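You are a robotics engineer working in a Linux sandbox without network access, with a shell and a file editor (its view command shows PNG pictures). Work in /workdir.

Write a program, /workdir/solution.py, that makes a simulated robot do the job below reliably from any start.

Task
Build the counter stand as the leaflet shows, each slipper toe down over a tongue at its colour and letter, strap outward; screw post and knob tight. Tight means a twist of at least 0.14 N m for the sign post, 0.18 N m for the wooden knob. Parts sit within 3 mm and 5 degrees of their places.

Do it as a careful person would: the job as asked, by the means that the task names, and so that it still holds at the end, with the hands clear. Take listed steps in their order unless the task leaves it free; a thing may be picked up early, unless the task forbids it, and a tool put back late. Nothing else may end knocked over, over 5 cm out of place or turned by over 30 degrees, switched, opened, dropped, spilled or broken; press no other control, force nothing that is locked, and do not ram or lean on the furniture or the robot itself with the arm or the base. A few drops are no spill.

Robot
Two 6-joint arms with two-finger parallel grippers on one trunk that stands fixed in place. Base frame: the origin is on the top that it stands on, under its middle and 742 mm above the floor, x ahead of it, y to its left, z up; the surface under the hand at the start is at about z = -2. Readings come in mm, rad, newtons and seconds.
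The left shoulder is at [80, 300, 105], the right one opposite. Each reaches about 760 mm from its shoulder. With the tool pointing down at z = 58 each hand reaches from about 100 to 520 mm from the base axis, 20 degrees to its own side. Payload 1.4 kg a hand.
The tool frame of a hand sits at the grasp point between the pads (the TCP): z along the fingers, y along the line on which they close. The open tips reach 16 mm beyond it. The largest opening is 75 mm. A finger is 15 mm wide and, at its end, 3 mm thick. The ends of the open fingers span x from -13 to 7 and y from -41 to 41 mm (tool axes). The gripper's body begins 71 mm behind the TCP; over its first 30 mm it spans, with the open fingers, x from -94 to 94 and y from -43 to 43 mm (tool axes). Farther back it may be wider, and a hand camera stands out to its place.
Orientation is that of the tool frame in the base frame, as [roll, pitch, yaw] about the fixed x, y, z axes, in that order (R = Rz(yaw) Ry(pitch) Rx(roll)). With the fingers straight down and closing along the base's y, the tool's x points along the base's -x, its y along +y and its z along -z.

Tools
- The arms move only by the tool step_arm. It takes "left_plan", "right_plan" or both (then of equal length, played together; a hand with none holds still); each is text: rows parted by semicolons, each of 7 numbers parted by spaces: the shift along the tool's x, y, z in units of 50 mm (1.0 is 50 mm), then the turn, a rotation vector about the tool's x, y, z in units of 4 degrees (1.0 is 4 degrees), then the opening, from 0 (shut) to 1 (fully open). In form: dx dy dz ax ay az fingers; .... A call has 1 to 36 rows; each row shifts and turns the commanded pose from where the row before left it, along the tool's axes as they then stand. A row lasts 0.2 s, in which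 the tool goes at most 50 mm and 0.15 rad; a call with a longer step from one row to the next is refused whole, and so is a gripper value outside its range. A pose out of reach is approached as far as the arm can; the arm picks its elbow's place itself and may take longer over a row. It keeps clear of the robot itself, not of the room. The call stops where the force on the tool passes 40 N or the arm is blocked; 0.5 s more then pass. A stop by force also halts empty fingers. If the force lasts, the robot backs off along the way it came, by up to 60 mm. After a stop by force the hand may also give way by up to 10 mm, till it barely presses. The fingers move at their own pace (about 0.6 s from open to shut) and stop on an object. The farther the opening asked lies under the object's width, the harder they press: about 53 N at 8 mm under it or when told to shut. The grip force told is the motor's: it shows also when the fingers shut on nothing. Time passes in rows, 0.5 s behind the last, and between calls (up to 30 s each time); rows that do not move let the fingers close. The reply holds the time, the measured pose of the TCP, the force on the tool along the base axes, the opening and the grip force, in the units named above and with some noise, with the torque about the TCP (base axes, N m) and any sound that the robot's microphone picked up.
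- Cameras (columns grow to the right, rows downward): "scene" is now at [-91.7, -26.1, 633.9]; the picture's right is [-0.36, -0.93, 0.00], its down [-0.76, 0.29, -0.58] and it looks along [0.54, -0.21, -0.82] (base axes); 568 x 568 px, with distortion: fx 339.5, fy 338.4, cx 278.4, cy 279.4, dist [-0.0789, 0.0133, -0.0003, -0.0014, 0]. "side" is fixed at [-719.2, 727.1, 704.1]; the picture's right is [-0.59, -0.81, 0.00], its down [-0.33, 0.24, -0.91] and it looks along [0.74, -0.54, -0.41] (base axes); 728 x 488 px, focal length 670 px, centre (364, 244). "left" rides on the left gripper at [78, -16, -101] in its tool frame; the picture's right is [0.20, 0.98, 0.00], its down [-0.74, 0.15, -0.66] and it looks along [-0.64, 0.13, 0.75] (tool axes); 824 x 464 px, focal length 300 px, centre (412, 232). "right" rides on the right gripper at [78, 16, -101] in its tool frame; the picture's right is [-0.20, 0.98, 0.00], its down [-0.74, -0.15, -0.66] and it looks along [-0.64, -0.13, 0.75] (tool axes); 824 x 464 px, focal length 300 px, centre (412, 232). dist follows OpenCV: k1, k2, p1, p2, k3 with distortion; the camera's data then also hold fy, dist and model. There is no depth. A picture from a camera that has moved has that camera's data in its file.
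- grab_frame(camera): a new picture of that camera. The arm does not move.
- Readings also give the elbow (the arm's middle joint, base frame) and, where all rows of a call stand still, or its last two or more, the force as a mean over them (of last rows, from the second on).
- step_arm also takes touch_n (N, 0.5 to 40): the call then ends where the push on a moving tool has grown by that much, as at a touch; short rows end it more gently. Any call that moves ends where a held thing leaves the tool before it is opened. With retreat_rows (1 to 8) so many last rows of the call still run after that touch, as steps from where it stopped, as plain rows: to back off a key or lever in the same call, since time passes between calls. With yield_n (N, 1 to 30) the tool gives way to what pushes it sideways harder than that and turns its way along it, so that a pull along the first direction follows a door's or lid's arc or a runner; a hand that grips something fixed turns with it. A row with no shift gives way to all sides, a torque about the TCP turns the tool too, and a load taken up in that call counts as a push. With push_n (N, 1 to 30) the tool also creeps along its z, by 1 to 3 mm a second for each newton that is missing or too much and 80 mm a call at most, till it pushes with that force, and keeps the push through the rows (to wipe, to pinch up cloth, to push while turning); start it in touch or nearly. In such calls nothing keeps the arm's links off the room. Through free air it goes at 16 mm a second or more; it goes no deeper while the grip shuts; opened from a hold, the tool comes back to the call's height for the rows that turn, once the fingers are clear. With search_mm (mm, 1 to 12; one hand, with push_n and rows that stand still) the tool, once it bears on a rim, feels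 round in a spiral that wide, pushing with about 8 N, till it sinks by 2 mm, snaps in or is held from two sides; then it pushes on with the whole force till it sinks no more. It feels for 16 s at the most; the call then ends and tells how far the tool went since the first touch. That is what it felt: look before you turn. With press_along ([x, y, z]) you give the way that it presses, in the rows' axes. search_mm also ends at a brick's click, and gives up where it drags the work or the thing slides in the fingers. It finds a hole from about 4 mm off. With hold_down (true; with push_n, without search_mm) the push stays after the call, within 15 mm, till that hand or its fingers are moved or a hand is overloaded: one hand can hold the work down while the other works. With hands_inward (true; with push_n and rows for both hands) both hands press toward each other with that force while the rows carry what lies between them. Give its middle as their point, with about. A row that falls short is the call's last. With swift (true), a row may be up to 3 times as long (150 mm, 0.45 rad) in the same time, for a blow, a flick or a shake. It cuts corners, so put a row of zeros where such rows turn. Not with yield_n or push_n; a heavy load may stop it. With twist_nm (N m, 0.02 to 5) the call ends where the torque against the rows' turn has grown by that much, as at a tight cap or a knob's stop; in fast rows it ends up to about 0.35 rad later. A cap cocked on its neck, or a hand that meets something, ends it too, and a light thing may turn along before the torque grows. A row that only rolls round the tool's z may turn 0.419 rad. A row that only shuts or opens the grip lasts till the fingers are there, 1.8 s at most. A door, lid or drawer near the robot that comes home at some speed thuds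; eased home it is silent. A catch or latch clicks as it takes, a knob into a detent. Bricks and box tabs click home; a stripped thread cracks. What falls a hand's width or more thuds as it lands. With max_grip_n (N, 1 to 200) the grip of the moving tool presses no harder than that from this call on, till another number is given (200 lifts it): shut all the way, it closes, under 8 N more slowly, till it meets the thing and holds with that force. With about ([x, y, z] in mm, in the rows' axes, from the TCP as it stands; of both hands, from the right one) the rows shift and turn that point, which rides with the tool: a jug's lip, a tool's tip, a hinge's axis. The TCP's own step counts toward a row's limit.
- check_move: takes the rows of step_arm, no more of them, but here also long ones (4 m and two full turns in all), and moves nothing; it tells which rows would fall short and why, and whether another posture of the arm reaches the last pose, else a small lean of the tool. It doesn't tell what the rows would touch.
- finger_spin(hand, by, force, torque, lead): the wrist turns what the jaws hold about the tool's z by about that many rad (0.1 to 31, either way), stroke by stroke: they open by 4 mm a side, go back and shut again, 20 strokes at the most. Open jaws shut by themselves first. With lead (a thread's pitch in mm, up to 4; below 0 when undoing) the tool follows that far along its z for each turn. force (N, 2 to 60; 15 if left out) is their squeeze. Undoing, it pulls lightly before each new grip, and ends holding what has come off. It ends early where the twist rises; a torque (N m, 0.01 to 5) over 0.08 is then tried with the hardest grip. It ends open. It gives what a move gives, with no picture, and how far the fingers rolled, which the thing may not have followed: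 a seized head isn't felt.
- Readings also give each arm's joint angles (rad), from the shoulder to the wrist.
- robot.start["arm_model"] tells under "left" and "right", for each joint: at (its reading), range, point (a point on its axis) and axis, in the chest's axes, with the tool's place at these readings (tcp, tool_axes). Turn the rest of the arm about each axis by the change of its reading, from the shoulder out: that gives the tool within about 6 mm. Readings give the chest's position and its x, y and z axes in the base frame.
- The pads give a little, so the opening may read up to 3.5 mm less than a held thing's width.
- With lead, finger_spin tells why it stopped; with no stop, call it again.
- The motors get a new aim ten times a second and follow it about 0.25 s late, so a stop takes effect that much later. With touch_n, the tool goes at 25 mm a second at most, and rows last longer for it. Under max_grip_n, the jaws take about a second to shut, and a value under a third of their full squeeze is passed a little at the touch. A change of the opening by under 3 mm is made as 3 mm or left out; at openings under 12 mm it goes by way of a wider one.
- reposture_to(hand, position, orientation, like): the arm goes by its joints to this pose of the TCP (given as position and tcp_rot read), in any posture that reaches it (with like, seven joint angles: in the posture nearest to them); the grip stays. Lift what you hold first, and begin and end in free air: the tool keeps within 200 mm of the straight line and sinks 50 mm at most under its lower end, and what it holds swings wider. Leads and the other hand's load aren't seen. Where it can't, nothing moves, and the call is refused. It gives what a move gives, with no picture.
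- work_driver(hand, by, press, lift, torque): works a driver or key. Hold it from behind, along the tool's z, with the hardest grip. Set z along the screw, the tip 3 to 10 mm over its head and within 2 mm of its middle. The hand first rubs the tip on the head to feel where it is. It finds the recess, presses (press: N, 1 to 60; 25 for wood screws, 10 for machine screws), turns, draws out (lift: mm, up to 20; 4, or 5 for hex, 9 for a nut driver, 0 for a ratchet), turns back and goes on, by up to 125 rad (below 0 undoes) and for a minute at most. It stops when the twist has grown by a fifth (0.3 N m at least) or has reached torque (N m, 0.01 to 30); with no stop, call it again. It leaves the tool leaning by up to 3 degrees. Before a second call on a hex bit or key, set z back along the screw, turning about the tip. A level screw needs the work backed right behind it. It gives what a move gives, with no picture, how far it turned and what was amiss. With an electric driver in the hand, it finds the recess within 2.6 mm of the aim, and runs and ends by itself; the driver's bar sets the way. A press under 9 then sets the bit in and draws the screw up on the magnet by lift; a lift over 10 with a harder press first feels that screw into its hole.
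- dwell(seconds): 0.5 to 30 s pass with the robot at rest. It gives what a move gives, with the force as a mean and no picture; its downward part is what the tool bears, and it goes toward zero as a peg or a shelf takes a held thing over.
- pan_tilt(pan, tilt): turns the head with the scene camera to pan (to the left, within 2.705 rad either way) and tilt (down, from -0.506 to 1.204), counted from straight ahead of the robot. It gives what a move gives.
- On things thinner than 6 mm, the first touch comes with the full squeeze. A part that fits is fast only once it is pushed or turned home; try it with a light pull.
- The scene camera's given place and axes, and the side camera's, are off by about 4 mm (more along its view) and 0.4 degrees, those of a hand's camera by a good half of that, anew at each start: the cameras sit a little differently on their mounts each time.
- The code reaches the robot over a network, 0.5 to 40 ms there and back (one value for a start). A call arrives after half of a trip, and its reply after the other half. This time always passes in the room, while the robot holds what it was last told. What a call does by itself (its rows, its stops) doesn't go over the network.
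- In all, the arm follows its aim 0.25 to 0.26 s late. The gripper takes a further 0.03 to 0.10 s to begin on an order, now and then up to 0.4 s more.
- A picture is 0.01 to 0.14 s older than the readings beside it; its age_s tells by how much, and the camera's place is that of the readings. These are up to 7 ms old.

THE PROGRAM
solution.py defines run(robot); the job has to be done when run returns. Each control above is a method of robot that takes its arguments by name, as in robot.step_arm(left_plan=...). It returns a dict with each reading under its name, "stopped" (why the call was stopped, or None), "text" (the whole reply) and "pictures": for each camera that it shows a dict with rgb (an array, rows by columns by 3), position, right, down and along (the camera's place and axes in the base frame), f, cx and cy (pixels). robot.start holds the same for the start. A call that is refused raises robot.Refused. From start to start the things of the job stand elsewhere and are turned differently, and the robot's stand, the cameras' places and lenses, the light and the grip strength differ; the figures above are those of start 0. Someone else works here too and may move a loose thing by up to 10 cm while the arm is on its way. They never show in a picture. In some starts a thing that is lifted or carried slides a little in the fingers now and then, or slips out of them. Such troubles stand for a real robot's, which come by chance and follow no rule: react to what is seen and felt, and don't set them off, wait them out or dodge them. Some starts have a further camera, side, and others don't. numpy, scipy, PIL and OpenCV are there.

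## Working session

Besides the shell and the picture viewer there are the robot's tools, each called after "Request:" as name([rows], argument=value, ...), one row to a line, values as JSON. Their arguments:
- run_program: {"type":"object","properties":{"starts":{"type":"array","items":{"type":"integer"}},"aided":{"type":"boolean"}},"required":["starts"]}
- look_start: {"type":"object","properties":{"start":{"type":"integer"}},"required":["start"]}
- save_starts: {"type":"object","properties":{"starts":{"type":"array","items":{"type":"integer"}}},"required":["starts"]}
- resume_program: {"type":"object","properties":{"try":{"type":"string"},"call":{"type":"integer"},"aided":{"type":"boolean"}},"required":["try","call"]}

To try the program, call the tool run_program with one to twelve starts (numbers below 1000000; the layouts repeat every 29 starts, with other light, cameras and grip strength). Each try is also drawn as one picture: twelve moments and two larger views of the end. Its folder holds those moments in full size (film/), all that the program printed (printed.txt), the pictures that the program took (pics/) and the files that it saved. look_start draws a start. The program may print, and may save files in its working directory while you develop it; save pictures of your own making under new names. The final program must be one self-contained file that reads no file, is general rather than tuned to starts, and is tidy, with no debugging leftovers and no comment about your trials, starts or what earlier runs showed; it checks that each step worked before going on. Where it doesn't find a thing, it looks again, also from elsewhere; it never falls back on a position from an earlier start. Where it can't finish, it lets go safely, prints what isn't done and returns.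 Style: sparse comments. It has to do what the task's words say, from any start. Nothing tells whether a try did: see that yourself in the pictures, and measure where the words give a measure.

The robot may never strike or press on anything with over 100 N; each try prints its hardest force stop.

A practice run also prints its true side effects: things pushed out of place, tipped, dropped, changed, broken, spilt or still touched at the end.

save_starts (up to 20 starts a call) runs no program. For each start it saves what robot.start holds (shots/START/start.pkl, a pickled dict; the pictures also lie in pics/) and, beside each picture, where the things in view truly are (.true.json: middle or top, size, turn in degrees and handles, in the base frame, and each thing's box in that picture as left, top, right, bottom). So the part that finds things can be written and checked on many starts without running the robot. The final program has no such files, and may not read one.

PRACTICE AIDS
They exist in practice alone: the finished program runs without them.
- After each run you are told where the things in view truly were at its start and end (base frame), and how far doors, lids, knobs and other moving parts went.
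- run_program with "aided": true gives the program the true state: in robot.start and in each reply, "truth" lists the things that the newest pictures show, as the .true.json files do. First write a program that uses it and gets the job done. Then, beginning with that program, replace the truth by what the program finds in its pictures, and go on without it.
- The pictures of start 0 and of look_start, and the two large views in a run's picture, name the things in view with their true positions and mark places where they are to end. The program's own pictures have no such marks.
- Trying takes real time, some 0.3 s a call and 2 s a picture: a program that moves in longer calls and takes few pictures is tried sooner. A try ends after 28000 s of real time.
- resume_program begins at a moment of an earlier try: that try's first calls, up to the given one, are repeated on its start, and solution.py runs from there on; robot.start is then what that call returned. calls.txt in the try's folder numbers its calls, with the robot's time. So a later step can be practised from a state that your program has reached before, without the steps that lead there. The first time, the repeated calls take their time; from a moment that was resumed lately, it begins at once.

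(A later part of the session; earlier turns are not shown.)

Request:
run_program(starts=[300,301,302,303,304,305,306,307,308,309,310,311])

```text
start 300: the program ran to its end; ended at 2221 s after 1158 calls; force stops 0; side effects: none; picture: runs/067_start300/film.png
truly, at the start (base frame, mm): stand base middle [551.0, -207.0, 13.0], turned 7.0 degrees; small orange right-foot slipper middle [373.0, -504.0, 17.0], turned 16.0 degrees; small orange left-foot slipper middle [445.0, 118.0, 17.0], turned -178.0 degrees; small purple right-foot slipper middle [183.0, 143.0, 17.0], turned 13.0 degrees; small purple left-foot slipper middle [608.0, -578.0, 17.0], turned 98.0 degrees; small teal right-foot slipper middle [170.0, -653.0, 17.0], turned 46.0 degrees; small teal left-foot slipper middle [324.0, 134.0, 17.0], turned -173.0 degrees; wooden tongue middle [173.0, -116.0, 59.0], turned -74.0 degrees; wooden tongue middle [205.0, -107.0, 59.0], turned -74.0 degrees; wooden tongue middle [244.0, -95.0, 59.0], turned -74.0 degrees; wooden tongue middle [288.0, -82.0, 59.0], turned -74.0 degrees; wooden tongue middle [326.0, -71.0, 59.0], turned -74.0 degrees; wooden tongue middle [359.0, -61.0, 59.0], turned -74.0 degrees; stand sign middle [253.0, -234.0, 18.0], turned -140.0 degrees; sign post middle [579.0, -414.0, 132.0], turned -73.0 degrees; wooden knob middle [277.0, -340.0, 7.0], turned 154.0 degrees
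truly, at the end (base frame, mm): stand base middle [551.0, -207.0, 13.0], turned 7.0 degrees; small orange right-foot slipper middle [516.0, -295.0, 99.0], turned 157.0 degrees; small orange left-foot slipper middle [599.0, -289.0, 99.0], turned -143.0 degrees; small purple right-foot slipper middle [643.0, -184.0, 98.0], turned -83.0 degrees; small purple left-foot slipper middle [592.0, -120.0, 100.0], turned -23.0 degrees; small teal right-foot slipper middle [491.0, -134.0, 99.0], turned 38.0 degrees; small teal left-foot slipper middle [458.0, -220.0, 99.0], turned 96.0 degrees; wooden tongue middle [635.0, -195.0, 60.0], turned -83.0 degrees; wooden tongue middle [585.0, -129.0, 60.0], turned 157.0 degrees; wooden tongue middle [601.0, -276.0, 60.0], turned -143.0 degrees; wooden tongue middle [518.0, -285.0, 60.0], turned 157.0 degrees; wooden tongue middle [500.0, -139.0, 60.0], turned -143.0 degrees; wooden tongue middle [467.0, -217.0, 60.0], turned -83.0 degrees; stand sign middle [551.0, -208.0, 236.0], turned -174.0 degrees; sign post middle [551.0, -207.0, 146.0], turned 9.0 degrees; wooden knob middle [551.0, -207.0, 275.0], turned 77.0 degrees
The slipper at purple R still leans.
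The slipper at orange L still leans.
The stand is built.

start 301: the program ran to its end; ended at 2007 s after 1021 calls; force stops 0; side effects: none; picture: runs/067_start301/film.png
truly, at the start (base frame, mm): stand base middle [362.0, -169.0, 19.0], turned -88.0 degrees; small orange right-foot slipper middle [436.0, -578.0, 23.0], turned -18.0 degrees; small orange left-foot slipper middle [436.0, 260.0, 23.0], turned -176.0 degrees; small purple right-foot slipper middle [173.0, 191.0, 23.0], turned -85.0 degrees; small purple left-foot slipper middle [677.0, -422.0, 23.0], turned -179.0 degrees; small teal right-foot slipper middle [142.0, -592.0, 23.0], turned 12.0 degrees; small teal left-foot slipper middle [335.0, 255.0, 23.0], turned 171.0 degrees; wooden tongue middle [257.0, 55.0, 66.0], turned -97.0 degrees; wooden tongue middle [291.0, 51.0, 66.0], turned -97.0 degrees; wooden tongue middle [331.0, 45.0, 66.0], turned -97.0 degrees; wooden tongue middle [376.0, 39.0, 66.0], turned -97.0 degrees; wooden tongue middle [416.0, 34.0, 66.0], turned -97.0 degrees; wooden tongue middle [450.0, 30.0, 66.0], turned -97.0 degrees; stand sign middle [159.0, -89.0, 24.0], turned 98.0 degrees; sign post middle [568.0, -232.0, 139.0], turned -48.0 degrees; wooden knob middle [339.0, -340.0, 13.0], turned 118.0 degrees
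truly, at the end (base frame, mm): stand base middle [362.0, -169.0, 19.0], turned -88.0 degrees; small orange right-foot slipper middle [277.0, -128.0, 105.0], turned 64.0 degrees; small orange left-foot slipper middle [279.0, -214.0, 105.0], turned 121.0 degrees; small purple right-foot slipper middle [365.0, -263.0, 106.0], turned -178.0 degrees; small purple left-foot slipper middle [442.0, -220.0, 105.0], turned -119.0 degrees; small teal right-foot slipper middle [444.0, -122.0, 106.0], turned -60.0 degrees; small teal left-foot slipper middle [364.0, -74.0, 105.0], turned 2.0 degrees; wooden tongue middle [365.0, -253.0, 67.0], turned -178.0 degrees; wooden tongue middle [360.0, -84.0, 67.0], turned -178.0 degrees; wooden tongue middle [437.0, -209.0, 67.0], turned -118.0 degrees; wooden tongue middle [434.0, -124.0, 67.0], turned -58.0 degrees; wooden tongue middle [287.0, -130.0, 67.0], turned -118.0 degrees; wooden tongue middle [290.0, -213.0, 67.0], turned -58.0 degrees; stand sign middle [363.0, -169.0, 242.0], turned 93.0 degrees; sign post middle [362.0, -169.0, 153.0], turned -5.0 degrees; wooden knob middle [362.0, -169.0, 281.0], turned 99.0 degrees
Setback: no clear way for the left arm
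The stand is built.

start 302: the program ran to its end; ended at 2179 s after 1104 calls; force stops 0; side effects: none; picture: runs/067_start302/film.png
truly, at the start (base frame, mm): stand base middle [422.0, 163.0, 19.0], turned -92.0 degrees; small orange right-foot slipper middle [360.0, -215.0, 23.0], turned 7.0 degrees; small orange left-foot slipper middle [514.0, 561.0, 23.0], turned 173.0 degrees; small purple right-foot slipper middle [156.0, 522.0, 23.0], turned 36.0 degrees; small purple left-foot slipper middle [588.0, -108.0, 23.0], turned -24.0 degrees; small teal right-foot slipper middle [209.0, -203.0, 23.0], turned 50.0 degrees; small teal left-foot slipper middle [343.0, 515.0, 23.0], turned 178.0 degrees; wooden tongue middle [307.0, 387.0, 65.0], turned -97.0 degrees; wooden tongue middle [341.0, 383.0, 65.0], turned -97.0 degrees; wooden tongue middle [381.0, 379.0, 65.0], turned -97.0 degrees; wooden tongue middle [427.0, 373.0, 65.0], turned -97.0 degrees; wooden tongue middle [466.0, 369.0, 65.0], turned -97.0 degrees; wooden tongue middle [500.0, 365.0, 65.0], turned -97.0 degrees; stand sign middle [350.0, -27.0, 24.0], turned -162.0 degrees; sign post middle [481.0, -17.0, 139.0], turned -99.0 degrees; wooden knob middle [178.0, -7.0, 13.0], turned -66.0 degrees
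truly, at the end (base frame, mm): stand base middle [422.0, 163.0, 19.0], turned -92.0 degrees; small orange right-foot slipper middle [341.0, 213.0, 105.0], turned 58.0 degrees; small orange left-foot slipper middle [336.0, 122.0, 106.0], turned 118.0 degrees; small purple right-foot slipper middle [421.0, 69.0, 106.0], turned 178.0 degrees; small purple left-foot slipper middle [500.0, 111.0, 105.0], turned -122.0 degrees; small teal right-foot slipper middle [505.0, 208.0, 105.0], turned -63.0 degrees; small teal left-foot slipper middle [428.0, 258.0, 105.0], turned -5.0 degrees; wooden tongue middle [497.0, 202.0, 66.0], turned -62.0 degrees; wooden tongue middle [493.0, 118.0, 66.0], turned -122.0 degrees; wooden tongue middle [425.0, 248.0, 66.0], turned 178.0 degrees; wooden tongue middle [419.0, 79.0, 66.0], turned 178.0 degrees; wooden tongue middle [350.0, 208.0, 66.0], turned -122.0 degrees; wooden tongue middle [347.0, 123.0, 66.0], turned -62.0 degrees; stand sign middle [421.0, 164.0, 242.0], turned 87.0 degrees; sign post middle [422.0, 163.0, 153.0], turned -53.0 degrees; wooden knob middle [422.0, 163.0, 281.0], turned 65.0 degrees
Setback: the sign slipped out of the fingers
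The stand is built.

start 303: the simulator could not run this start; take another

start 304: the program ran to its end; ended at 1950 s after 964 calls; force stops 0; side effects: none; picture: runs/067_start304/film.png
truly, at the start (base frame, mm): stand base middle [369.0, -143.0, 12.0], turned -16.0 degrees; small orange right-foot slipper middle [316.0, -515.0, 16.0], turned -5.0 degrees; small orange left-foot slipper middle [512.0, 229.0, 16.0], turned 176.0 degrees; small purple right-foot slipper middle [280.0, 219.0, 16.0], turned -171.0 degrees; small purple left-foot slipper middle [462.0, -634.0, 16.0], turned 137.0 degrees; small teal right-foot slipper middle [169.0, -434.0, 16.0], turned 106.0 degrees; small teal left-foot slipper middle [407.0, 238.0, 16.0], turned 178.0 degrees; wooden tongue middle [237.0, 86.0, 58.0], turned -100.0 degrees; wooden tongue middle [270.0, 80.0, 58.0], turned -100.0 degrees; wooden tongue middle [310.0, 73.0, 58.0], turned -100.0 degrees; wooden tongue middle [355.0, 66.0, 58.0], turned -100.0 degrees; wooden tongue middle [394.0, 59.0, 58.0], turned -100.0 degrees; wooden tongue middle [428.0, 53.0, 58.0], turned -100.0 degrees; stand sign middle [184.0, -316.0, 17.0], turned 7.0 degrees; sign post middle [376.0, -357.0, 132.0], turned -135.0 degrees; wooden knob middle [176.0, -124.0, 6.0], turned 113.0 degrees
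truly, at the end (base frame, mm): stand base middle [370.0, -143.0, 12.0], turned -16.0 degrees; small orange right-foot slipper middle [303.0, -211.0, 99.0], turned 134.0 degrees; small orange left-foot slipper middle [386.0, -236.0, 98.0], turned -167.0 degrees; small purple right-foot slipper middle [462.0, -166.0, 99.0], turned -105.0 degrees; small purple left-foot slipper middle [439.0, -79.0, 98.0], turned -47.0 degrees; small teal right-foot slipper middle [345.0, -52.0, 98.0], turned 14.0 degrees; small teal left-foot slipper middle [280.0, -113.0, 98.0], turned 74.0 degrees; wooden tongue middle [390.0, -225.0, 59.0], turned -166.0 degrees; wooden tongue middle [348.0, -61.0, 59.0], turned -166.0 degrees; wooden tongue middle [451.0, -166.0, 59.0], turned -106.0 degrees; wooden tongue middle [431.0, -85.0, 59.0], turned -46.0 degrees; wooden tongue middle [309.0, -203.0, 59.0], turned -46.0 degrees; wooden tongue middle [288.0, -119.0, 59.0], turned -106.0 degrees; stand sign middle [370.0, -144.0, 235.0], turned 164.0 degrees; sign post middle [370.0, -143.0, 146.0], turned -46.0 degrees; wooden knob middle [370.0, -143.0, 274.0], turned 70.0 degrees
The stand is built.

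start 305: the program ran to its end; ended at 2210 s after 1101 calls; force stops 0; side effects: none; picture: runs/067_start305/film.png
truly, at the start (base frame, mm): stand base middle [522.0, 144.0, 13.0], turned 179.0 degrees; small orange right-foot slipper middle [352.0, -215.0, 17.0], turned 18.0 degrees; small orange left-foot slipper middle [414.0, 535.0, 17.0], turned 177.0 degrees; small purple right-foot slipper middle [79.0, 501.0, 17.0], turned 110.0 degrees; small purple left-foot slipper middle [623.0, -190.0, 17.0], turned -173.0 degrees; small teal right-foot slipper middle [157.0, -82.0, 17.0], turned -164.0 degrees; small teal left-foot slipper middle [290.0, 516.0, 17.0], turned 174.0 degrees; wooden tongue middle [189.0, 361.0, 59.0], turned -96.0 degrees; wooden tongue middle [223.0, 357.0, 59.0], turned -96.0 degrees; wooden tongue middle [263.0, 353.0, 59.0], turned -96.0 degrees; wooden tongue middle [308.0, 348.0, 59.0], turned -96.0 degrees; wooden tongue middle [348.0, 343.0, 59.0], turned -96.0 degrees; wooden tongue middle [382.0, 339.0, 59.0], turned -96.0 degrees; stand sign middle [305.0, 84.0, 18.0], turned -65.0 degrees; sign post middle [444.0, -57.0, 132.0], turned -73.0 degrees; wooden knob middle [252.0, 199.0, 7.0], turned -147.0 degrees
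truly, at the end (base frame, mm): stand base middle [522.0, 145.0, 13.0], turned 179.0 degrees; small orange right-foot slipper middle [573.0, 224.0, 99.0], turned -30.0 degrees; small orange left-foot slipper middle [476.0, 227.0, 99.0], turned 28.0 degrees; small purple right-foot slipper middle [427.0, 140.0, 99.0], turned 90.0 degrees; small purple left-foot slipper middle [471.0, 64.0, 100.0], turned 150.0 degrees; small teal right-foot slipper middle [571.0, 64.0, 99.0], turned -151.0 degrees; small teal left-foot slipper middle [616.0, 132.0, 98.0], turned -92.0 degrees; wooden tongue middle [437.0, 145.0, 60.0], turned 89.0 degrees; wooden tongue middle [564.0, 71.0, 60.0], turned -151.0 degrees; wooden tongue middle [565.0, 217.0, 60.0], turned 149.0 degrees; wooden tongue middle [607.0, 141.0, 60.0], turned 89.0 degrees; wooden tongue middle [481.0, 219.0, 60.0], turned -151.0 degrees; wooden tongue middle [479.0, 71.0, 60.0], turned 149.0 degrees; stand sign middle [522.0, 145.0, 236.0], turned 0.0 degrees; sign post middle [522.0, 145.0, 146.0], turned 0.0 degrees; wooden knob middle [522.0, 145.0, 275.0], turned -177.0 degrees
The slipper at teal L still leans.
The stand is built.

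start 306: the program ran to its end; ended at 1412 s after 776 calls; force stops 0; side effects: none; picture: runs/067_start306/film.png
truly, at the start (base frame, mm): stand base middle [390.0, -157.0, 12.0], turned -90.0 degrees; small orange right-foot slipper middle [377.0, -538.0, 16.0], turned -10.0 degrees; small orange left-foot slipper middle [499.0, 162.0, 16.0], turned 179.0 degrees; small purple right-foot slipper middle [252.0, 275.0, 16.0], turned -18.0 degrees; small purple left-foot slipper middle [509.0, -565.0, 16.0], turned -7.0 degrees; small teal right-foot slipper middle [192.0, -475.0, 16.0], turned 113.0 degrees; small teal left-foot slipper middle [387.0, 247.0, 16.0], turned 173.0 degrees; wooden tongue middle [213.0, 38.0, 58.0], turned -87.0 degrees; wooden tongue middle [247.0, 40.0, 58.0], turned -87.0 degrees; wooden tongue middle [287.0, 42.0, 58.0], turned -87.0 degrees; wooden tongue middle [333.0, 45.0, 58.0], turned -87.0 degrees; wooden tongue middle [373.0, 47.0, 58.0], turned -87.0 degrees; wooden tongue middle [407.0, 49.0, 58.0], turned -87.0 degrees; stand sign middle [624.0, -176.0, 17.0], turned 38.0 degrees; sign post middle [600.0, -348.0, 132.0], turned -59.0 degrees; wooden knob middle [213.0, -237.0, 6.0], turned -109.0 degrees
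truly, at the end (base frame, mm): stand base middle [390.0, -157.0, 12.0], turned -90.0 degrees; small orange right-foot slipper middle [306.0, -112.0, 98.0], turned 60.0 degrees; small orange left-foot slipper middle [307.0, -202.0, 99.0], turned 120.0 degrees; small purple right-foot slipper middle [393.0, -252.0, 99.0], turned -180.0 degrees; small purple left-foot slipper middle [472.0, -206.0, 99.0], turned -120.0 degrees; small teal right-foot slipper middle [470.0, -107.0, 98.0], turned -60.0 degrees; small teal left-foot slipper middle [391.0, -62.0, 99.0], turned 0.0 degrees; wooden tongue middle [390.0, -242.0, 59.0], turned -180.0 degrees; wooden tongue middle [463.0, -114.0, 59.0], turned -60.0 degrees; wooden tongue middle [464.0, -199.0, 59.0], turned -120.0 degrees; wooden tongue middle [389.0, -72.0, 59.0], turned -180.0 degrees; wooden tongue middle [316.0, -199.0, 59.0], turned -60.0 degrees; wooden tongue middle [316.0, -115.0, 59.0], turned -120.0 degrees; stand sign middle [391.0, -157.0, 235.0], turned 76.0 degrees; sign post middle [390.0, -157.0, 146.0], turned 18.0 degrees; wooden knob middle [213.0, -237.0, 6.0], turned -109.0 degrees
Setback: no clear way for the right arm
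Setback: no clear way for the right arm
Setback: no clear way for the right arm
Setback: no clear way for the right arm
Setback: no clear way for the right arm
Setback: no clear way for the right arm
Setback: no clear way for the right arm
Setback: no clear way for the right arm
Not done: the sign
Not done: the knob
Not done: setting the slippers straight
Not done: a last look at the sign
Stopped: no clear way for the right arm

start 307: the program ran to its end; ended at 2381 s after 1187 calls; force stops 0; side effects: none; picture: runs/067_start307/film.png
truly, at the start (base frame, mm): stand base middle [360.0, 161.0, 13.0], turned -87.0 degrees; small orange right-foot slipper middle [377.0, -216.0, 17.0], turned 1.0 degrees; small orange left-foot slipper middle [425.0, 523.0, 17.0], turned 177.0 degrees; small purple right-foot slipper middle [199.0, 616.0, 17.0], turned -166.0 degrees; small purple left-foot slipper middle [553.0, -189.0, 17.0], turned 83.0 degrees; small teal right-foot slipper middle [225.0, -189.0, 17.0], turned -15.0 degrees; small teal left-foot slipper middle [324.0, 559.0, 17.0], turned 180.0 degrees; wooden tongue middle [215.0, 359.0, 59.0], turned -90.0 degrees; wooden tongue middle [249.0, 360.0, 59.0], turned -90.0 degrees; wooden tongue middle [289.0, 360.0, 59.0], turned -90.0 degrees; wooden tongue middle [335.0, 360.0, 59.0], turned -90.0 degrees; wooden tongue middle [375.0, 361.0, 59.0], turned -90.0 degrees; wooden tongue middle [409.0, 361.0, 59.0], turned -90.0 degrees; stand sign middle [133.0, -37.0, 18.0], turned 38.0 degrees; sign post middle [552.0, -5.0, 132.0], turned -70.0 degrees; wooden knob middle [387.0, -59.0, 7.0], turned 43.0 degrees
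truly, at the end (base frame, mm): stand base middle [360.0, 161.0, 13.0], turned -87.0 degrees; small orange right-foot slipper middle [274.0, 202.0, 100.0], turned 63.0 degrees; small orange left-foot slipper middle [280.0, 111.0, 99.0], turned 123.0 degrees; small purple right-foot slipper middle [368.0, 66.0, 100.0], turned -177.0 degrees; small purple left-foot slipper middle [443.0, 116.0, 99.0], turned -117.0 degrees; small teal right-foot slipper middle [440.0, 212.0, 99.0], turned -59.0 degrees; small teal left-foot slipper middle [358.0, 255.0, 99.0], turned 2.0 degrees; wooden tongue middle [285.0, 200.0, 60.0], turned -117.0 degrees; wooden tongue middle [289.0, 115.0, 60.0], turned -57.0 degrees; wooden tongue middle [435.0, 122.0, 60.0], turned -117.0 degrees; wooden tongue middle [432.0, 207.0, 60.0], turned -57.0 degrees; wooden tongue middle [356.0, 245.0, 60.0], turned -177.0 degrees; wooden tongue middle [364.0, 76.0, 60.0], turned -177.0 degrees; stand sign middle [360.0, 161.0, 236.0], turned 95.0 degrees; sign post middle [360.0, 161.0, 147.0], turned -85.0 degrees; wooden knob middle [360.0, 161.0, 275.0], turned 52.0 degrees
The stand is built.

start 308: the program ran to its end; ended at 1455 s after 777 calls; force stops 0; side effects: none; picture: runs/067_start308/film.png
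truly, at the start (base frame, mm): stand base middle [375.0, 205.0, 12.0], turned -98.0 degrees; small orange right-foot slipper middle [368.0, -142.0, 16.0], turned 6.0 degrees; small orange left-foot slipper middle [492.0, 510.0, 16.0], turned -178.0 degrees; small purple right-foot slipper middle [136.0, 597.0, 16.0], turned 3.0 degrees; small purple left-foot slipper middle [578.0, -195.0, 16.0], turned 92.0 degrees; small teal right-foot slipper middle [258.0, -113.0, 16.0], turned 1.0 degrees; small teal left-foot slipper middle [398.0, 581.0, 16.0], turned -180.0 degrees; wooden tongue middle [196.0, 446.0, 58.0], turned -100.0 degrees; wooden tongue middle [229.0, 440.0, 58.0], turned -100.0 degrees; wooden tongue middle [269.0, 433.0, 58.0], turned -100.0 degrees; wooden tongue middle [314.0, 425.0, 58.0], turned -100.0 degrees; wooden tongue middle [354.0, 418.0, 58.0], turned -100.0 degrees; wooden tongue middle [387.0, 412.0, 58.0], turned -100.0 degrees; stand sign middle [276.0, 16.0, 17.0], turned -177.0 degrees; sign post middle [580.0, 118.0, 131.0], turned -128.0 degrees; wooden knob middle [131.0, 55.0, 6.0], turned -2.0 degrees
truly, at the end (base frame, mm): stand base middle [375.0, 205.0, 12.0], turned -98.0 degrees; small orange right-foot slipper middle [301.0, 264.0, 98.0], turned 52.0 degrees; small orange left-foot slipper middle [283.0, 181.0, 97.0], turned 110.0 degrees; small purple right-foot slipper middle [365.0, 111.0, 98.0], turned 172.0 degrees; small purple left-foot slipper middle [448.0, 144.0, 98.0], turned -128.0 degrees; small teal right-foot slipper middle [458.0, 253.0, 97.0], turned -67.0 degrees; small teal left-foot slipper middle [391.0, 299.0, 98.0], turned -8.0 degrees; wooden tongue middle [363.0, 121.0, 59.0], turned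 172.0 degrees; wooden tongue middle [388.0, 289.0, 59.0], turned 172.0 degrees; wooden tongue middle [453.0, 239.0, 60.0], turned -68.0 degrees; wooden tongue middle [441.0, 152.0, 59.0], turned -128.0 degrees; wooden tongue middle [309.0, 258.0, 59.0], turned -128.0 degrees; wooden tongue middle [296.0, 176.0, 59.0], turned -68.0 degrees; stand sign middle [376.0, 205.0, 235.0], turned -145.0 degrees; sign post middle [375.0, 205.0, 145.0], turned -122.0 degrees; wooden knob middle [102.0, 93.0, 6.0], turned -5.0 degrees
Setback: the sign is not square to its place
Setback: the sign is not square to its place
Setback: the sign is not square to its place
Setback: the sign is not square to its place
Setback: the sign is not square to its place
Setback: the sign is not square to its place
Setback: the sign is not square to its place
Setback: the sign is not square to its place
Not done: the sign
Not done: the knob
Not done: setting the slippers straight
Not done: a last look at the sign
Stopped: the sign is not square to its place

start 309: the program ran to its end; ended at 3614 s after 1822 calls; force stops 0; side effects: none; picture: runs/067_start309/film.png
truly, at the start (base frame, mm): stand base middle [408.0, 137.0, 10.0], turned -85.0 degrees; small orange right-foot slipper middle [370.0, -202.0, 14.0], turned 4.0 degrees; small orange left-foot slipper middle [449.0, 531.0, 14.0], turned 179.0 degrees; small purple right-foot slipper middle [140.0, 550.0, 14.0], turned 171.0 degrees; small purple left-foot slipper middle [566.0, -258.0, 14.0], turned -173.0 degrees; small teal right-foot slipper middle [156.0, -282.0, 14.0], turned 6.0 degrees; small teal left-foot slipper middle [295.0, 517.0, 14.0], turned -179.0 degrees; wooden tongue middle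 [223.0, 372.0, 56.0], turned -106.0 degrees; wooden tongue middle [256.0, 363.0, 56.0], turned -106.0 degrees; wooden tongue middle [294.0, 352.0, 56.0], turned -106.0 degrees; wooden tongue middle [338.0, 340.0, 56.0], turned -106.0 degrees; wooden tongue middle [377.0, 329.0, 56.0], turned -106.0 degrees; wooden tongue middle [415.0, 318.0, 56.0], turned -106.0 degrees; stand sign middle [164.0, -31.0, 15.0], turned -64.0 degrees; sign post middle [540.0, -63.0, 130.0], turned -123.0 degrees; wooden knob middle [184.0, 221.0, 4.0], turned -33.0 degrees
truly, at the end (base frame, mm): stand base middle [408.0, 137.0, 10.0], turned -85.0 degrees; small orange right-foot slipper middle [322.0, 178.0, 97.0], turned 65.0 degrees; small orange left-foot slipper middle [331.0, 82.0, 96.0], turned 124.0 degrees; small purple right-foot slipper middle [419.0, 43.0, 97.0], turned -175.0 degrees; small purple left-foot slipper middle [599.0, 137.0, 14.0], turned 49.0 degrees; small teal right-foot slipper middle [486.0, 190.0, 97.0], turned -55.0 degrees; small teal left-foot slipper middle [402.0, 232.0, 97.0], turned 4.0 degrees; wooden tongue middle [331.0, 173.0, 57.0], turned -115.0 degrees; wooden tongue middle [338.0, 89.0, 57.0], turned -55.0 degrees; wooden tongue middle [681.0, -66.0, -8.0], turned 172.0 degrees; wooden tongue middle [415.0, 53.0, 57.0], turned -175.0 degrees; wooden tongue middle [401.0, 221.0, 57.0], turned -175.0 degrees; wooden tongue middle [478.0, 185.0, 57.0], turned -55.0 degrees; stand sign middle [407.0, 137.0, 233.0], turned -84.0 degrees; sign post middle [408.0, 137.0, 144.0], turned -86.0 degrees; wooden knob middle [408.0, 137.0, 272.0], turned -77.0 degrees
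Setback: the knob slipped out of the fingers
Setback: the purple slipper 1 did not stay in its place
Setback: no way to bring the purple slipper 1 to its place
Setback: the purple slipper 1 did not stay in its place
Setback: the purple slipper 1 did not stay in its place
Setback: the purple slipper 1 did not stay in its place
Setback: the purple slipper 1 slipped out of the fingers
Setback: neither hand can take the purple slipper 1
Setback: neither hand can take the purple slipper 1
Not done: setting the slippers straight
Not done: a last look at the sign
Stopped: neither hand can take the purple slipper 1

start 310: the program ran to its end; ended at 2042 s after 1061 calls; force stops 0; side effects: none; picture: runs/067_start310/film.png
truly, at the start (base frame, mm): stand base middle [279.0, -208.0, 15.0], turned -16.0 degrees; small orange right-foot slipper middle [297.0, -601.0, 19.0], turned -7.0 degrees; small orange left-foot slipper middle [471.0, 128.0, 19.0], turned 167.0 degrees; small purple right-foot slipper middle [230.0, 144.0, 19.0], turned 169.0 degrees; small purple left-foot slipper middle [467.0, -647.0, 19.0], turned 141.0 degrees; small teal right-foot slipper middle [55.0, -567.0, 19.0], turned 63.0 degrees; small teal left-foot slipper middle [338.0, 140.0, 19.0], turned -169.0 degrees; wooden tongue middle [286.0, 1.0, 61.0], turned -99.0 degrees; wooden tongue middle [319.0, -4.0, 61.0], turned -99.0 degrees; wooden tongue middle [359.0, -10.0, 61.0], turned -99.0 degrees; wooden tongue middle [404.0, -17.0, 61.0], turned -99.0 degrees; wooden tongue middle [444.0, -23.0, 61.0], turned -99.0 degrees; wooden tongue middle [477.0, -29.0, 61.0], turned -99.0 degrees; stand sign middle [557.0, -250.0, 20.0], turned 111.0 degrees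; sign post middle [486.0, -448.0, 134.0], turned -121.0 degrees; wooden knob middle [140.0, -423.0, 9.0], turned 16.0 degrees
truly, at the end (base frame, mm): stand base middle [280.0, -208.0, 15.0], turned -16.0 degrees; small orange right-foot slipper middle [215.0, -277.0, 101.0], turned 134.0 degrees; small orange left-foot slipper middle [302.0, -300.0, 102.0], turned -167.0 degrees; small purple right-foot slipper middle [371.0, -231.0, 101.0], turned -105.0 degrees; small purple left-foot slipper middle [350.0, -144.0, 101.0], turned -47.0 degrees; small teal right-foot slipper middle [256.0, -116.0, 101.0], turned 15.0 degrees; small teal left-foot slipper middle [190.0, -176.0, 101.0], turned 72.0 degrees; wooden tongue middle [341.0, -149.0, 62.0], turned -46.0 degrees; wooden tongue middle [299.0, -290.0, 62.0], turned -166.0 degrees; wooden tongue middle [361.0, -231.0, 62.0], turned -106.0 degrees; wooden tongue middle [259.0, -125.0, 62.0], turned -166.0 degrees; wooden tongue middle [219.0, -266.0, 62.0], turned -46.0 degrees; wooden tongue middle [198.0, -183.0, 62.0], turned -106.0 degrees; stand sign middle [279.0, -207.0, 238.0], turned 164.0 degrees; sign post middle [280.0, -208.0, 149.0], turned -65.0 degrees; wooden knob middle [280.0, -208.0, 277.0], turned 87.0 degrees
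Setback: the orange slipper 2 slipped out of the fingers
The stand is built.

start 311: the program ran to its end; ended at 1886 s after 977 calls; force stops 0; side effects: none; picture: runs/067_start311/film.png
truly, at the start (base frame, mm): stand base middle [418.0, 173.0, 13.0], turned -6.0 degrees; small orange right-foot slipper middle [368.0, -118.0, 17.0], turned -4.0 degrees; small orange left-foot slipper middle [520.0, 530.0, 17.0], turned -179.0 degrees; small purple right-foot slipper middle [163.0, 606.0, 17.0], turned 3.0 degrees; small purple left-foot slipper middle [487.0, -205.0, 17.0], turned -4.0 degrees; small teal right-foot slipper middle [220.0, -190.0, 17.0], turned -147.0 degrees; small teal left-foot slipper middle [368.0, 553.0, 17.0], turned 139.0 degrees; wooden tongue middle [302.0, 387.0, 59.0], turned -102.0 degrees; wooden tongue middle [335.0, 380.0, 59.0], turned -102.0 degrees; wooden tongue middle [374.0, 372.0, 59.0], turned -102.0 degrees; wooden tongue middle [419.0, 362.0, 59.0], turned -102.0 degrees; wooden tongue middle [458.0, 354.0, 59.0], turned -102.0 degrees; wooden tongue middle [491.0, 346.0, 59.0], turned -102.0 degrees; stand sign middle [116.0, 148.0, 18.0], turned -163.0 degrees; sign post middle [628.0, 92.0, 132.0], turned -58.0 degrees; wooden knob middle [228.0, 138.0, 7.0], turned -2.0 degrees
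truly, at the end (base frame, mm): stand base middle [418.0, 173.0, 13.0], turned -6.0 degrees; small orange right-foot slipper middle [364.0, 94.0, 99.0], turned 145.0 degrees; small orange left-foot slipper middle [456.0, 86.0, 99.0], turned -156.0 degrees; small purple right-foot slipper middle [512.0, 164.0, 99.0], turned -95.0 degrees; small purple left-foot slipper middle [472.0, 250.0, 99.0], turned -37.0 degrees; small teal right-foot slipper middle [378.0, 258.0, 99.0], turned 24.0 degrees; small teal left-foot slipper middle [324.0, 187.0, 99.0], turned 83.0 degrees; wooden tongue middle [502.0, 164.0, 60.0], turned -96.0 degrees; wooden tongue middle [451.0, 95.0, 60.0], turned -156.0 degrees; wooden tongue middle [468.0, 241.0, 60.0], turned 144.0 degrees; wooden tongue middle [384.0, 250.0, 60.0], turned -156.0 degrees; wooden tongue middle [333.0, 183.0, 60.0], turned -96.0 degrees; wooden tongue middle [368.0, 104.0, 60.0], turned -36.0 degrees; stand sign middle [418.0, 172.0, 236.0], turned 174.0 degrees; sign post middle [418.0, 173.0, 147.0], turned 117.0 degrees; wooden knob middle [418.0, 173.0, 275.0], turned -18.0 degrees
The stand is built.
```

```bash
cd /workdir; ls runs/067_start306 runs/067_start306/film; ls runs/067_start306/pics | tail -12; tail -45 runs/067_start306/calls.txt | tr '\n' ';'; echo; echo; tail -60 runs/067_start308/calls.txt | tr '\n' ';'; ls runs/067_start308/pics | wc -l; ls runs/067_start309/pics | sed 's/\..*//' | uniq | tr '\n' ' ' | cut -c1-1500
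```

```text
runs/067_start306:
calls.txt
film
film.png
pics
printed.txt
solution.py

runs/067_start306/film:
00_0s.png
01_66s.png
02_166s.png
03_285s.png
04_457s.png
05_594s.png
06_681s.png
07_801s.png
08_999s.png
09_1117s.png
10_1298s.png
11_1412s.png
788_right.json
788_right.png
794_left.json
794_left.png
795_right.json
795_right.png
798_right.json
798_right.png
805_left.json
805_left.png
806_right.json
806_right.png
732 1339.8 s grab_frame;733 1343.4 s step_arm;734 1346.8 s step_arm;735 1347.9 s step_arm;736 1350.2 s step_arm;737 1350.2 s grab_frame;738 1350.2 s grab_frame;739 1351.0 s check_move;740 1354.5 s step_arm;741 1354.5 s grab_frame;742 1357.1 s step_arm;743 1358.2 s step_arm;744 1361.3 s step_arm;745 1362.4 s step_arm;746 1364.8 s step_arm;747 1364.8 s grab_frame;748 1364.8 s grab_frame;749 1365.6 s check_move;750 1368.5 s step_arm;751 1368.5 s grab_frame;752 1371.1 s step_arm;753 1372.2 s step_arm;754 1374.3 s step_arm;755 1375.5 s step_arm;756 1377.8 s step_arm;757 1377.8 s grab_frame;758 1377.8 s grab_frame;759 1378.3 s check_move;760 1381.4 s step_arm;761 1383.7 s check_move;762 1384.6 s step_arm;763 1387.0 s check_move;764 1387.9 s step_arm;765 1390.2 s check_move;766 1391.1 s step_arm;767 1393.5 s check_move;768 1394.4 s step_arm;769 1396.7 s check_move;770 1397.6 s step_arm;771 1399.9 s check_move;772 1400.8 s step_arm;773 1403.0 s check_move;774 1403.9 s step_arm;775 1406.0 s check_move;776 1411.8 s step_arm;

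718 1331.5 s step_arm;719 1335.7 s step_arm;720 1336.8 s step_arm;721 1338.3 s step_arm;722 1339.4 s step_arm;723 1340.6 s step_arm;724 1341.7 s step_arm;725 1342.6 s step_arm;726 1343.7 s step_arm;727 1344.8 s step_arm;728 1346.0 s step_arm;729 1348.9 s step_arm;730 1351.2 s step_arm;731 1351.2 s grab_frame;732 1351.2 s grab_frame;733 1352.4 s pan_tilt;734 1352.5 s grab_frame;735 1354.0 s check_move;736 1359.5 s step_arm;737 1360.5 s pan_tilt;738 1360.5 s grab_frame;739 1360.6 s grab_frame;740 1363.3 s step_arm;741 1364.8 s step_arm;742 1365.9 s step_arm;743 1367.6 s step_arm;744 1367.8 s check_move;745 1372.5 s step_arm;746 1372.9 s check_move;747 1378.4 s step_arm;748 1378.4 s grab_frame;749 1378.5 s grab_frame;750 1380.2 s step_arm;751 1380.2 s grab_frame;752 1380.3 s grab_frame;753 1382.7 s step_arm;754 1384.8 s step_arm;755 1386.9 s step_arm;756 1391.8 s step_arm;757 1391.8 s grab_frame;758 1391.8 s grab_frame;759 1395.2 s step_arm;760 1398.3 s step_arm;761 1401.4 s step_arm;762 1402.5 s step_arm;763 1404.9 s step_arm;764 1404.9 s grab_frame;765 1404.9 s grab_frame;766 1405.6 s check_move;767 1408.7 s step_arm;768 1408.7 s grab_frame;769 1411.3 s step_arm;770 1412.4 s step_arm;771 1416.3 s step_arm;772 1417.4 s step_arm;773 1419.6 s step_arm;774 1419.6 s grab_frame;775 1419.6 s grab_frame;776 1449.6 s check_move;777 1455.1 s step_arm;460
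000_left 000_right 000_scene 000_side 013_scene 015_scene 017_scene 025_right 027_right 031_right 036_right 039_right 044_right 047_right 051_right 056_left 058_left 062_left 066_left 071_left 075_left 079_left 082_left 086_left 090_right 093_left 097_right 1001_left 1002_right 1003_left 1004_right 1007_right 100_left 1010_right 1013_right 1018_left 1021_left 1024_left 1029_left 1034_left 1035_right 1038_left 1039_right 1043_left 1044_right 1048_right 104_right 1057_left 1068_left 1069_right 1073_left 1074_right 1078_left 1079_right 107_left 1082_right 1085_right 1088_left 1091_left 1094_left 1097_right 1101_right 1110_left 1119_right 111_left 1122_right 1125_right 1128_left 1132_right 1140_right 1143_right 1146_left 114_right 1150_right 1158_right 1161_right 1164_left 1168_right 1176_right 1179_left 1182_right 1185_right 1186_left 1187_right 118_right 1191_left 1194_right 1197_right 1199_scene 1202_right 1205_left 1208_right 1211_left 1216_left 121_right 1225_scene 1228_right 1231_left 1234_right 1237_right 1242_left 1247_right 124_scene 1251_right 1254_right 1257_left 1260_right 1263_right 1270_scene 1273_right 1276_right 1285_scene 1289_right 128_scene 1292_right 1297_left 129_left 1300_left 1303_left 1308_right 1311_right 1314_right 1317_left 1319_scene 1328_scene 132_left 1331_right 1334_right 1339_left 1342_left 1345_left 1348_right 134_left 1351_left 1354_left 1361_scene 1364_right 1367_right 1371_scene 1372_right 1379_scene 1383_scene 1384_right 1391_scene 1395_scene 
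```

View /workdir/runs/067_start306/film.png

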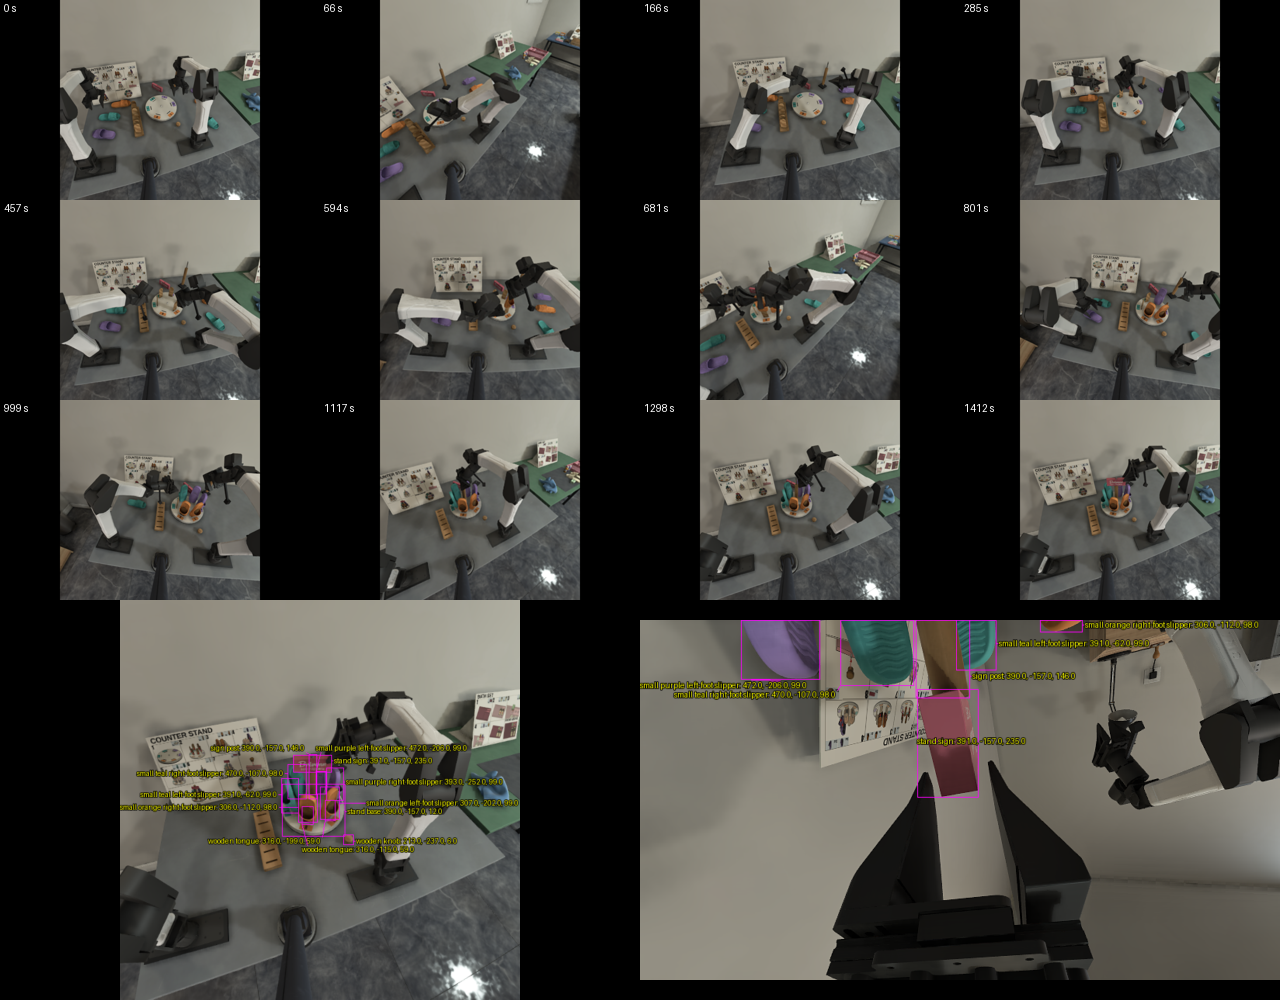

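View /workdir/runs/067_start309/film.png

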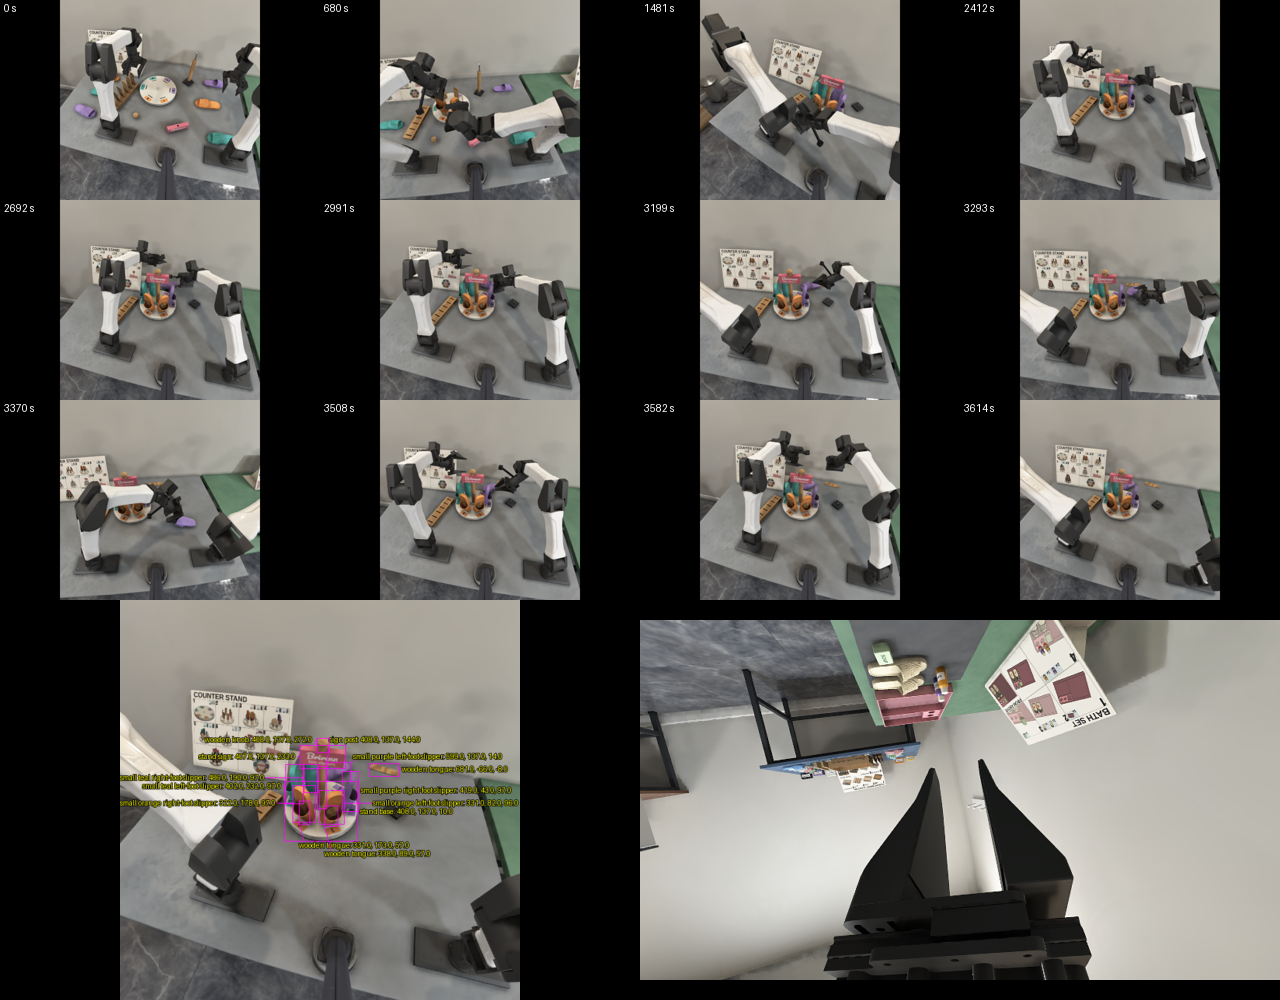

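```bash
cd /workdir/dev; sed -n 172,238p arm.py; sed -n 254,315p arm.py
```

```text
    def camera(self, x=None):
        return self.tool(x) @ self.mount(x)

    @property
    def other(self):
        return self.rig.arms[self.name == "left"]

    def body(self):
        hand = hand_balls(max(self.gap, self.opening))
        return np.vstack([hand, self.held.balls(self.held.grip)]) if self.held else hand

    def balls(self, q=None):
        P, r = arm_balls(self.chain, self.q if q is None else q, self.body())
        return P.reshape(-1, 3), np.resize(wary(r), P.size // 3)

    def space(self, hand=None, ignore=(), alone=False):
        solids = [s for name, group in self.rig.solids().items() if name not in ignore for s in group]
        solids.append(drum(pose(p=self.other.chain.foot), 60, -20, 170))
        return Space(self.chain, self.body() if hand is None else hand, solids, None if alone else self.other.balls(),
                     self.rig.floor, self.barred, self.rig.unknown)

    def rows(self, aims):
        Ts = self.motors.fk(np.vstack([self.aim, aims]))
        rows = [np.r_[untwist(inv(a) @ b) / [50, 50, 50, 4 * DEG, 4 * DEG, 4 * DEG], self.opening / 75]
                for a, b in zip(Ts, Ts[1:])]
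        return {self.name + "_plan": ";".join(" ".join("%.6f" % v for v in row) for row in rows)}

    def allowed(self, qs):
        """Ask the robot about these postures; one that it finds too near its body is shunned from then on."""
        qs = qs[::-1][::len(qs) // 36 + 1][::-1]
        rows = self.rows(np.clip(self.aims_for(qs), self.motors.lo, self.motors.hi))
        short = re.search(r"row (\d+): ([^;]*); short by", self.rig.robot.check_move(**rows)["text"])
        if short and "body" in short[2]:
            self.barred.append(qs[int(short[1]) - 1])
        return not short

    def send(self, aims, rest=1, **options):
        """Play motor aims as rows; tells why the arm stopped, if it did."""
        aims = np.clip(np.reshape(aims, (-1, 6)), self.motors.lo, self.motors.hi)
        steps = [self.aim]
        for aim in aims:
            steps += self.split(steps[-1], aim)
        steps = steps[1:] + steps[-1:] * rest
        for i in range(0, len(steps), 36):
            part = np.array(steps[i:i + 36])
            reply = self.rig.call("step_arm", **self.rows(part), **options)
            stop = reply["stopped"] or ("out of reach" if "out of reach" in reply["text"] else None)
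            self.aim = part[-1]
            if "commanded pose is now the measured" in reply["text"]:
                self.aim = self.reading.copy()
            elif stop:
                self.anchor()
            self.track(part[:0] if stop else part)
            if stop:
                note(self.name, stop)
                if self.held and "left the tool" in stop:
                    self.lose()
                return stop
        return None

    def let_go(self):
        thing, self.held = self.held, None
        thing.T, thing.hand = thing.place, None
        thing.squash(np.eye(4), 1)
        return thing

                          orientation=Rot.from_matrix(T[:3, :3]).as_euler("xyz").tolist(),
                          like=list(self.rig.reply[self.name + "_joint angles"]))

    def yields(self, q, force, point):
        """How far the joints give under a force at a point of the tool."""
        return self.motors.jac(q).T @ np.r_[force, cross(self.motors.fk(q)[:3, :3] @ point, force)] / self.STIFFNESS

    def droop(self, q):
        return self.yields(q, -self.held.weight * UP, at(self.held.grip, self.held.middle)) if self.held else np.zeros(6)

    def track(self, aims):
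        amount, lag, bias = 0, 1.4 * self.drive.lag(self.load), self.drive.bias(self.load) + self.droop(self.reading)
        self.way = np.zeros(6)
        for aim in [*aims, None]:
            now = self.reading
            if aim is not None:
                aim = aim + bias
                now = np.clip(self.last, aim - lag, aim + lag)
                self.way = np.sign(aim - now) * (np.abs(aim - now) > 0.9 * lag)
            self.slack = np.clip(self.slack - (now - self.last), -self.PLAY, self.PLAY)
            amount += np.linalg.norm(now - self.last)
            self.last = now
        self.rig.cal.moved(self, amount)
        self.chain.stance = self.stance()

    def learn(self):
        """After a free move; a great miss means that the robot cut the rows short."""
        off, lag = self.reading - self.aim - self.droop(self.reading), 1.5 * self.drive.lag(self.load) + 0.003
        excess = off - np.clip(off, self.drive.bias(self.load) - lag, self.drive.bias(self.load) + lag)
        far, turn = apart(*self.motors.fk(np.array([self.reading, self.reading - excess])))
        if far > 4 or turn > 0.02:
            note("DESYNC", self.name, off * 1000, far, turn)
            self.anchor()
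        elif np.abs(excess).max() < 0.008:
            self.drive.learn(self.way, self.load, off)

    def aims_for(self, qs):
        """Motor aims that lead each joint by its friction, so that the links pass through qs."""
        qs = np.array(qs)
        before, loads = np.vstack([self.q, qs[:-1]]), gravity_torque(self.motors, qs)
        lags, biases = self.drive.lag(loads), self.drive.bias(loads) + [self.droop(q) for q in qs]
        lead, slack, aims = np.clip((self.aim + biases[0] - self.reading) / lags[0], -1, 1), self.slack, []
        for q, step, lag in zip(qs - self.error(qs, None, loads) - biases, qs - before, lags):
            share = np.clip(np.abs(step) / 0.0015, 0, 1)
            lead = lead + share * (np.sign(step) - lead)
            slack = slack + share * (-np.sign(step) * self.PLAY - slack)
            aims.append(q - slack + lead * lag)
        return np.array(aims)

    def follow(self, way, onward=()):
        qs, pace = [], 34 if self.held else 44
        for a, b in zip(way, way[1:]):
            Ts = self.chain.fk(np.linspace(a, b, 7))
            length = 6 * max(max(d, t * 320) for d, t in map(apart, Ts, Ts[1:]))
            qs += [a + (b - a) * s for s in eased(max(length, travel(a, b) / 2), pace)]
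        if not self.allowed(qs + list(onward)):
            return False
        if self.send(self.aims_for(qs)):
            raise Trouble("the %s arm was stopped on its way" % self.name)
        self.learn()
        return True
```

```bash
cd /workdir/dev; grep -n "def views_of" -A32 scout.py; grep -n "def make_sure" -A34 scout.py; grep -c . ../runs/067_start309/calls.txt; grep pan_tilt ../runs/067_start309/calls.txt | awk '$2>1400{printf "%s:%s ", $1,$2}' | cut -c1-900; cat ../runs/067_start309/pics/1001_left.json | tr -d ' \n' | cut -c1-500
```

```text
116:    def views_of(self, thing, count=4, near=210, facing=None):
117-        """Pictures of the thing from a free hand, each from another side."""
118-        rig, used, steep = self.rig, [], 0.92 if isinstance(thing, Slipper) and not thing.mounted else 0.7
119-        points, middle = at(thing.T, corners(thing.points.min(0), thing.points.max(0))), at(thing.T, thing.middle)
120-        inner, names = at(thing.T, thing.points[::len(thing.points) // 24 + 1]), [t.name for t in (thing, *thing.seats)]
121-        for _ in range(count):
122-            options = []
123-            for arm in (arm for arm in rig.arms if not arm.held):
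124-                q, C = (a[:400] for a in arm.viewpoints(points, near, 400, 22, 85, count=20000))
125-                clear = arm.space(alone=not arm.other.held).clearance(q, 32) > 31 if len(q) else []
126-                q, eyes = q[clear], C[clear, :3, 3]
127-                far = np.linalg.norm(middle - eyes, axis=1)
128-                rays = (middle - eyes) / far[:, None]
129-                cost = far / 150 + np.abs(rays[:, 2] + steep) * 3 + travel(q, arm.q) / 1500
130-                cost += [4 * (1 - rig.visible(eye, inner, arm.other.balls(), names, thing.colour).mean()) for eye in eyes]
131-                cost += sum(3 * np.maximum(rays @ ray, 0) ** 4 for ray in used)
132-                cost += 0 if facing is None else 4 * np.abs(rays @ facing)
133-                options.append((cost.min(initial=99), arm, q, cost))
134-            for _, arm, q, cost in sorted(options, key=lambda o: o[0]):
135-                if len(q):
136-                    self.give_way(arm, q[cost.argmin()], 45)
137-                if arm.take_best(q, cost, 30):
138-                    view = arm.look()
139-                    rig.sight_base(view)
140-                    view.T = arm.camera()
141-                    used.append(unit(middle - view.T[:3, 3]))
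142-                    yield view
143-                    break
144-
145-    def give_way(self, arm, postures, gap):
146-        if not arm.other.held and ball_gaps(*arm.balls(postures), *arm.other.balls()).min() < gap:
147-            arm.other.park(postures)
148-
304:    def make_sure(self, thing):
305-        if thing.lost or thing.rough and not self.inspect(thing):
306-            self.find(thing)
307-
308-    def find_stand(self, views):
309-        rig, plane, turns = self.rig, pose(p=[400, 0, BASE_H - 3]), np.arange(0, 360, 6) * DEG
310-        _, T, view = max(((*seek_base(view, plane, 400, turns, 4), view) for view in views), key=lambda f: f[0])
311-        fit = Fit(base_outline([]), view, T, variance([6, 6, 2, 0.3, 0.3, 4]), 3)
312-        if fit.share < 0.5:
313-            return False
314-        rig.cal.set_base(fit.T, [8, 8, 4, 0.03])
315-        value, T = max((seek_leaflet(view, rig.floor, rig.rng) for view in views), key=lambda f: f[0])
316-        note("stand", fit.share, "leaflet", value, T[:3, 3], heading(T[:3, 0]))
317-        if value > 0.18:
318-            rig.things["leaflet"].T, rig.things["leaflet"].rough = T, True
319-        return True
1822
793:1466.9 799:1481.2 810:1507.8 823:1529.2 1145:2233.1 1171:2306.8 1216:2412.1 1231:2444.2 1265:2528.0 1274:2553.9 1307:2633.3 1317:2649.1 1325:2664.7 1329:2668.7 1337:2684.6 1341:2690.4 1344:2691.6 1352:2699.5 1360:2725.1 1379:2779.6 1392:2808.9 1402:2822.5 1478:2945.4 1500:2989.9 1503:2991.2 1511:3007.5 1513:3010.4 1520:3025.2 1576:3119.3 1591:3156.6 1593:3159.6 1603:3190.3 1611:3199.4 1618:3221.7 1631:3248.5 1642:3272.7 1651:3287.2 1655:3293.4 1663:3307.9 1667:3313.4 1680:3342.7 1693:3369.5 1750:3467.9 1768:3504.6 1770:3507.5 1772:3510.6 1777:3522.3 1789:3546.3 1804:3582.4 1806:3585.4 1808:3588.4 1810:3591.4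 
{"position":[253.3,93.5,240.4],"right":[-0.2213,0.9366,-0.2716],"down":[-0.454,0.1475,0.8787],"along":[0.8631,0.3178,0.3926],"f":299.5,"cx":412.0,"cy":232.0,"age_s":0.024}
```

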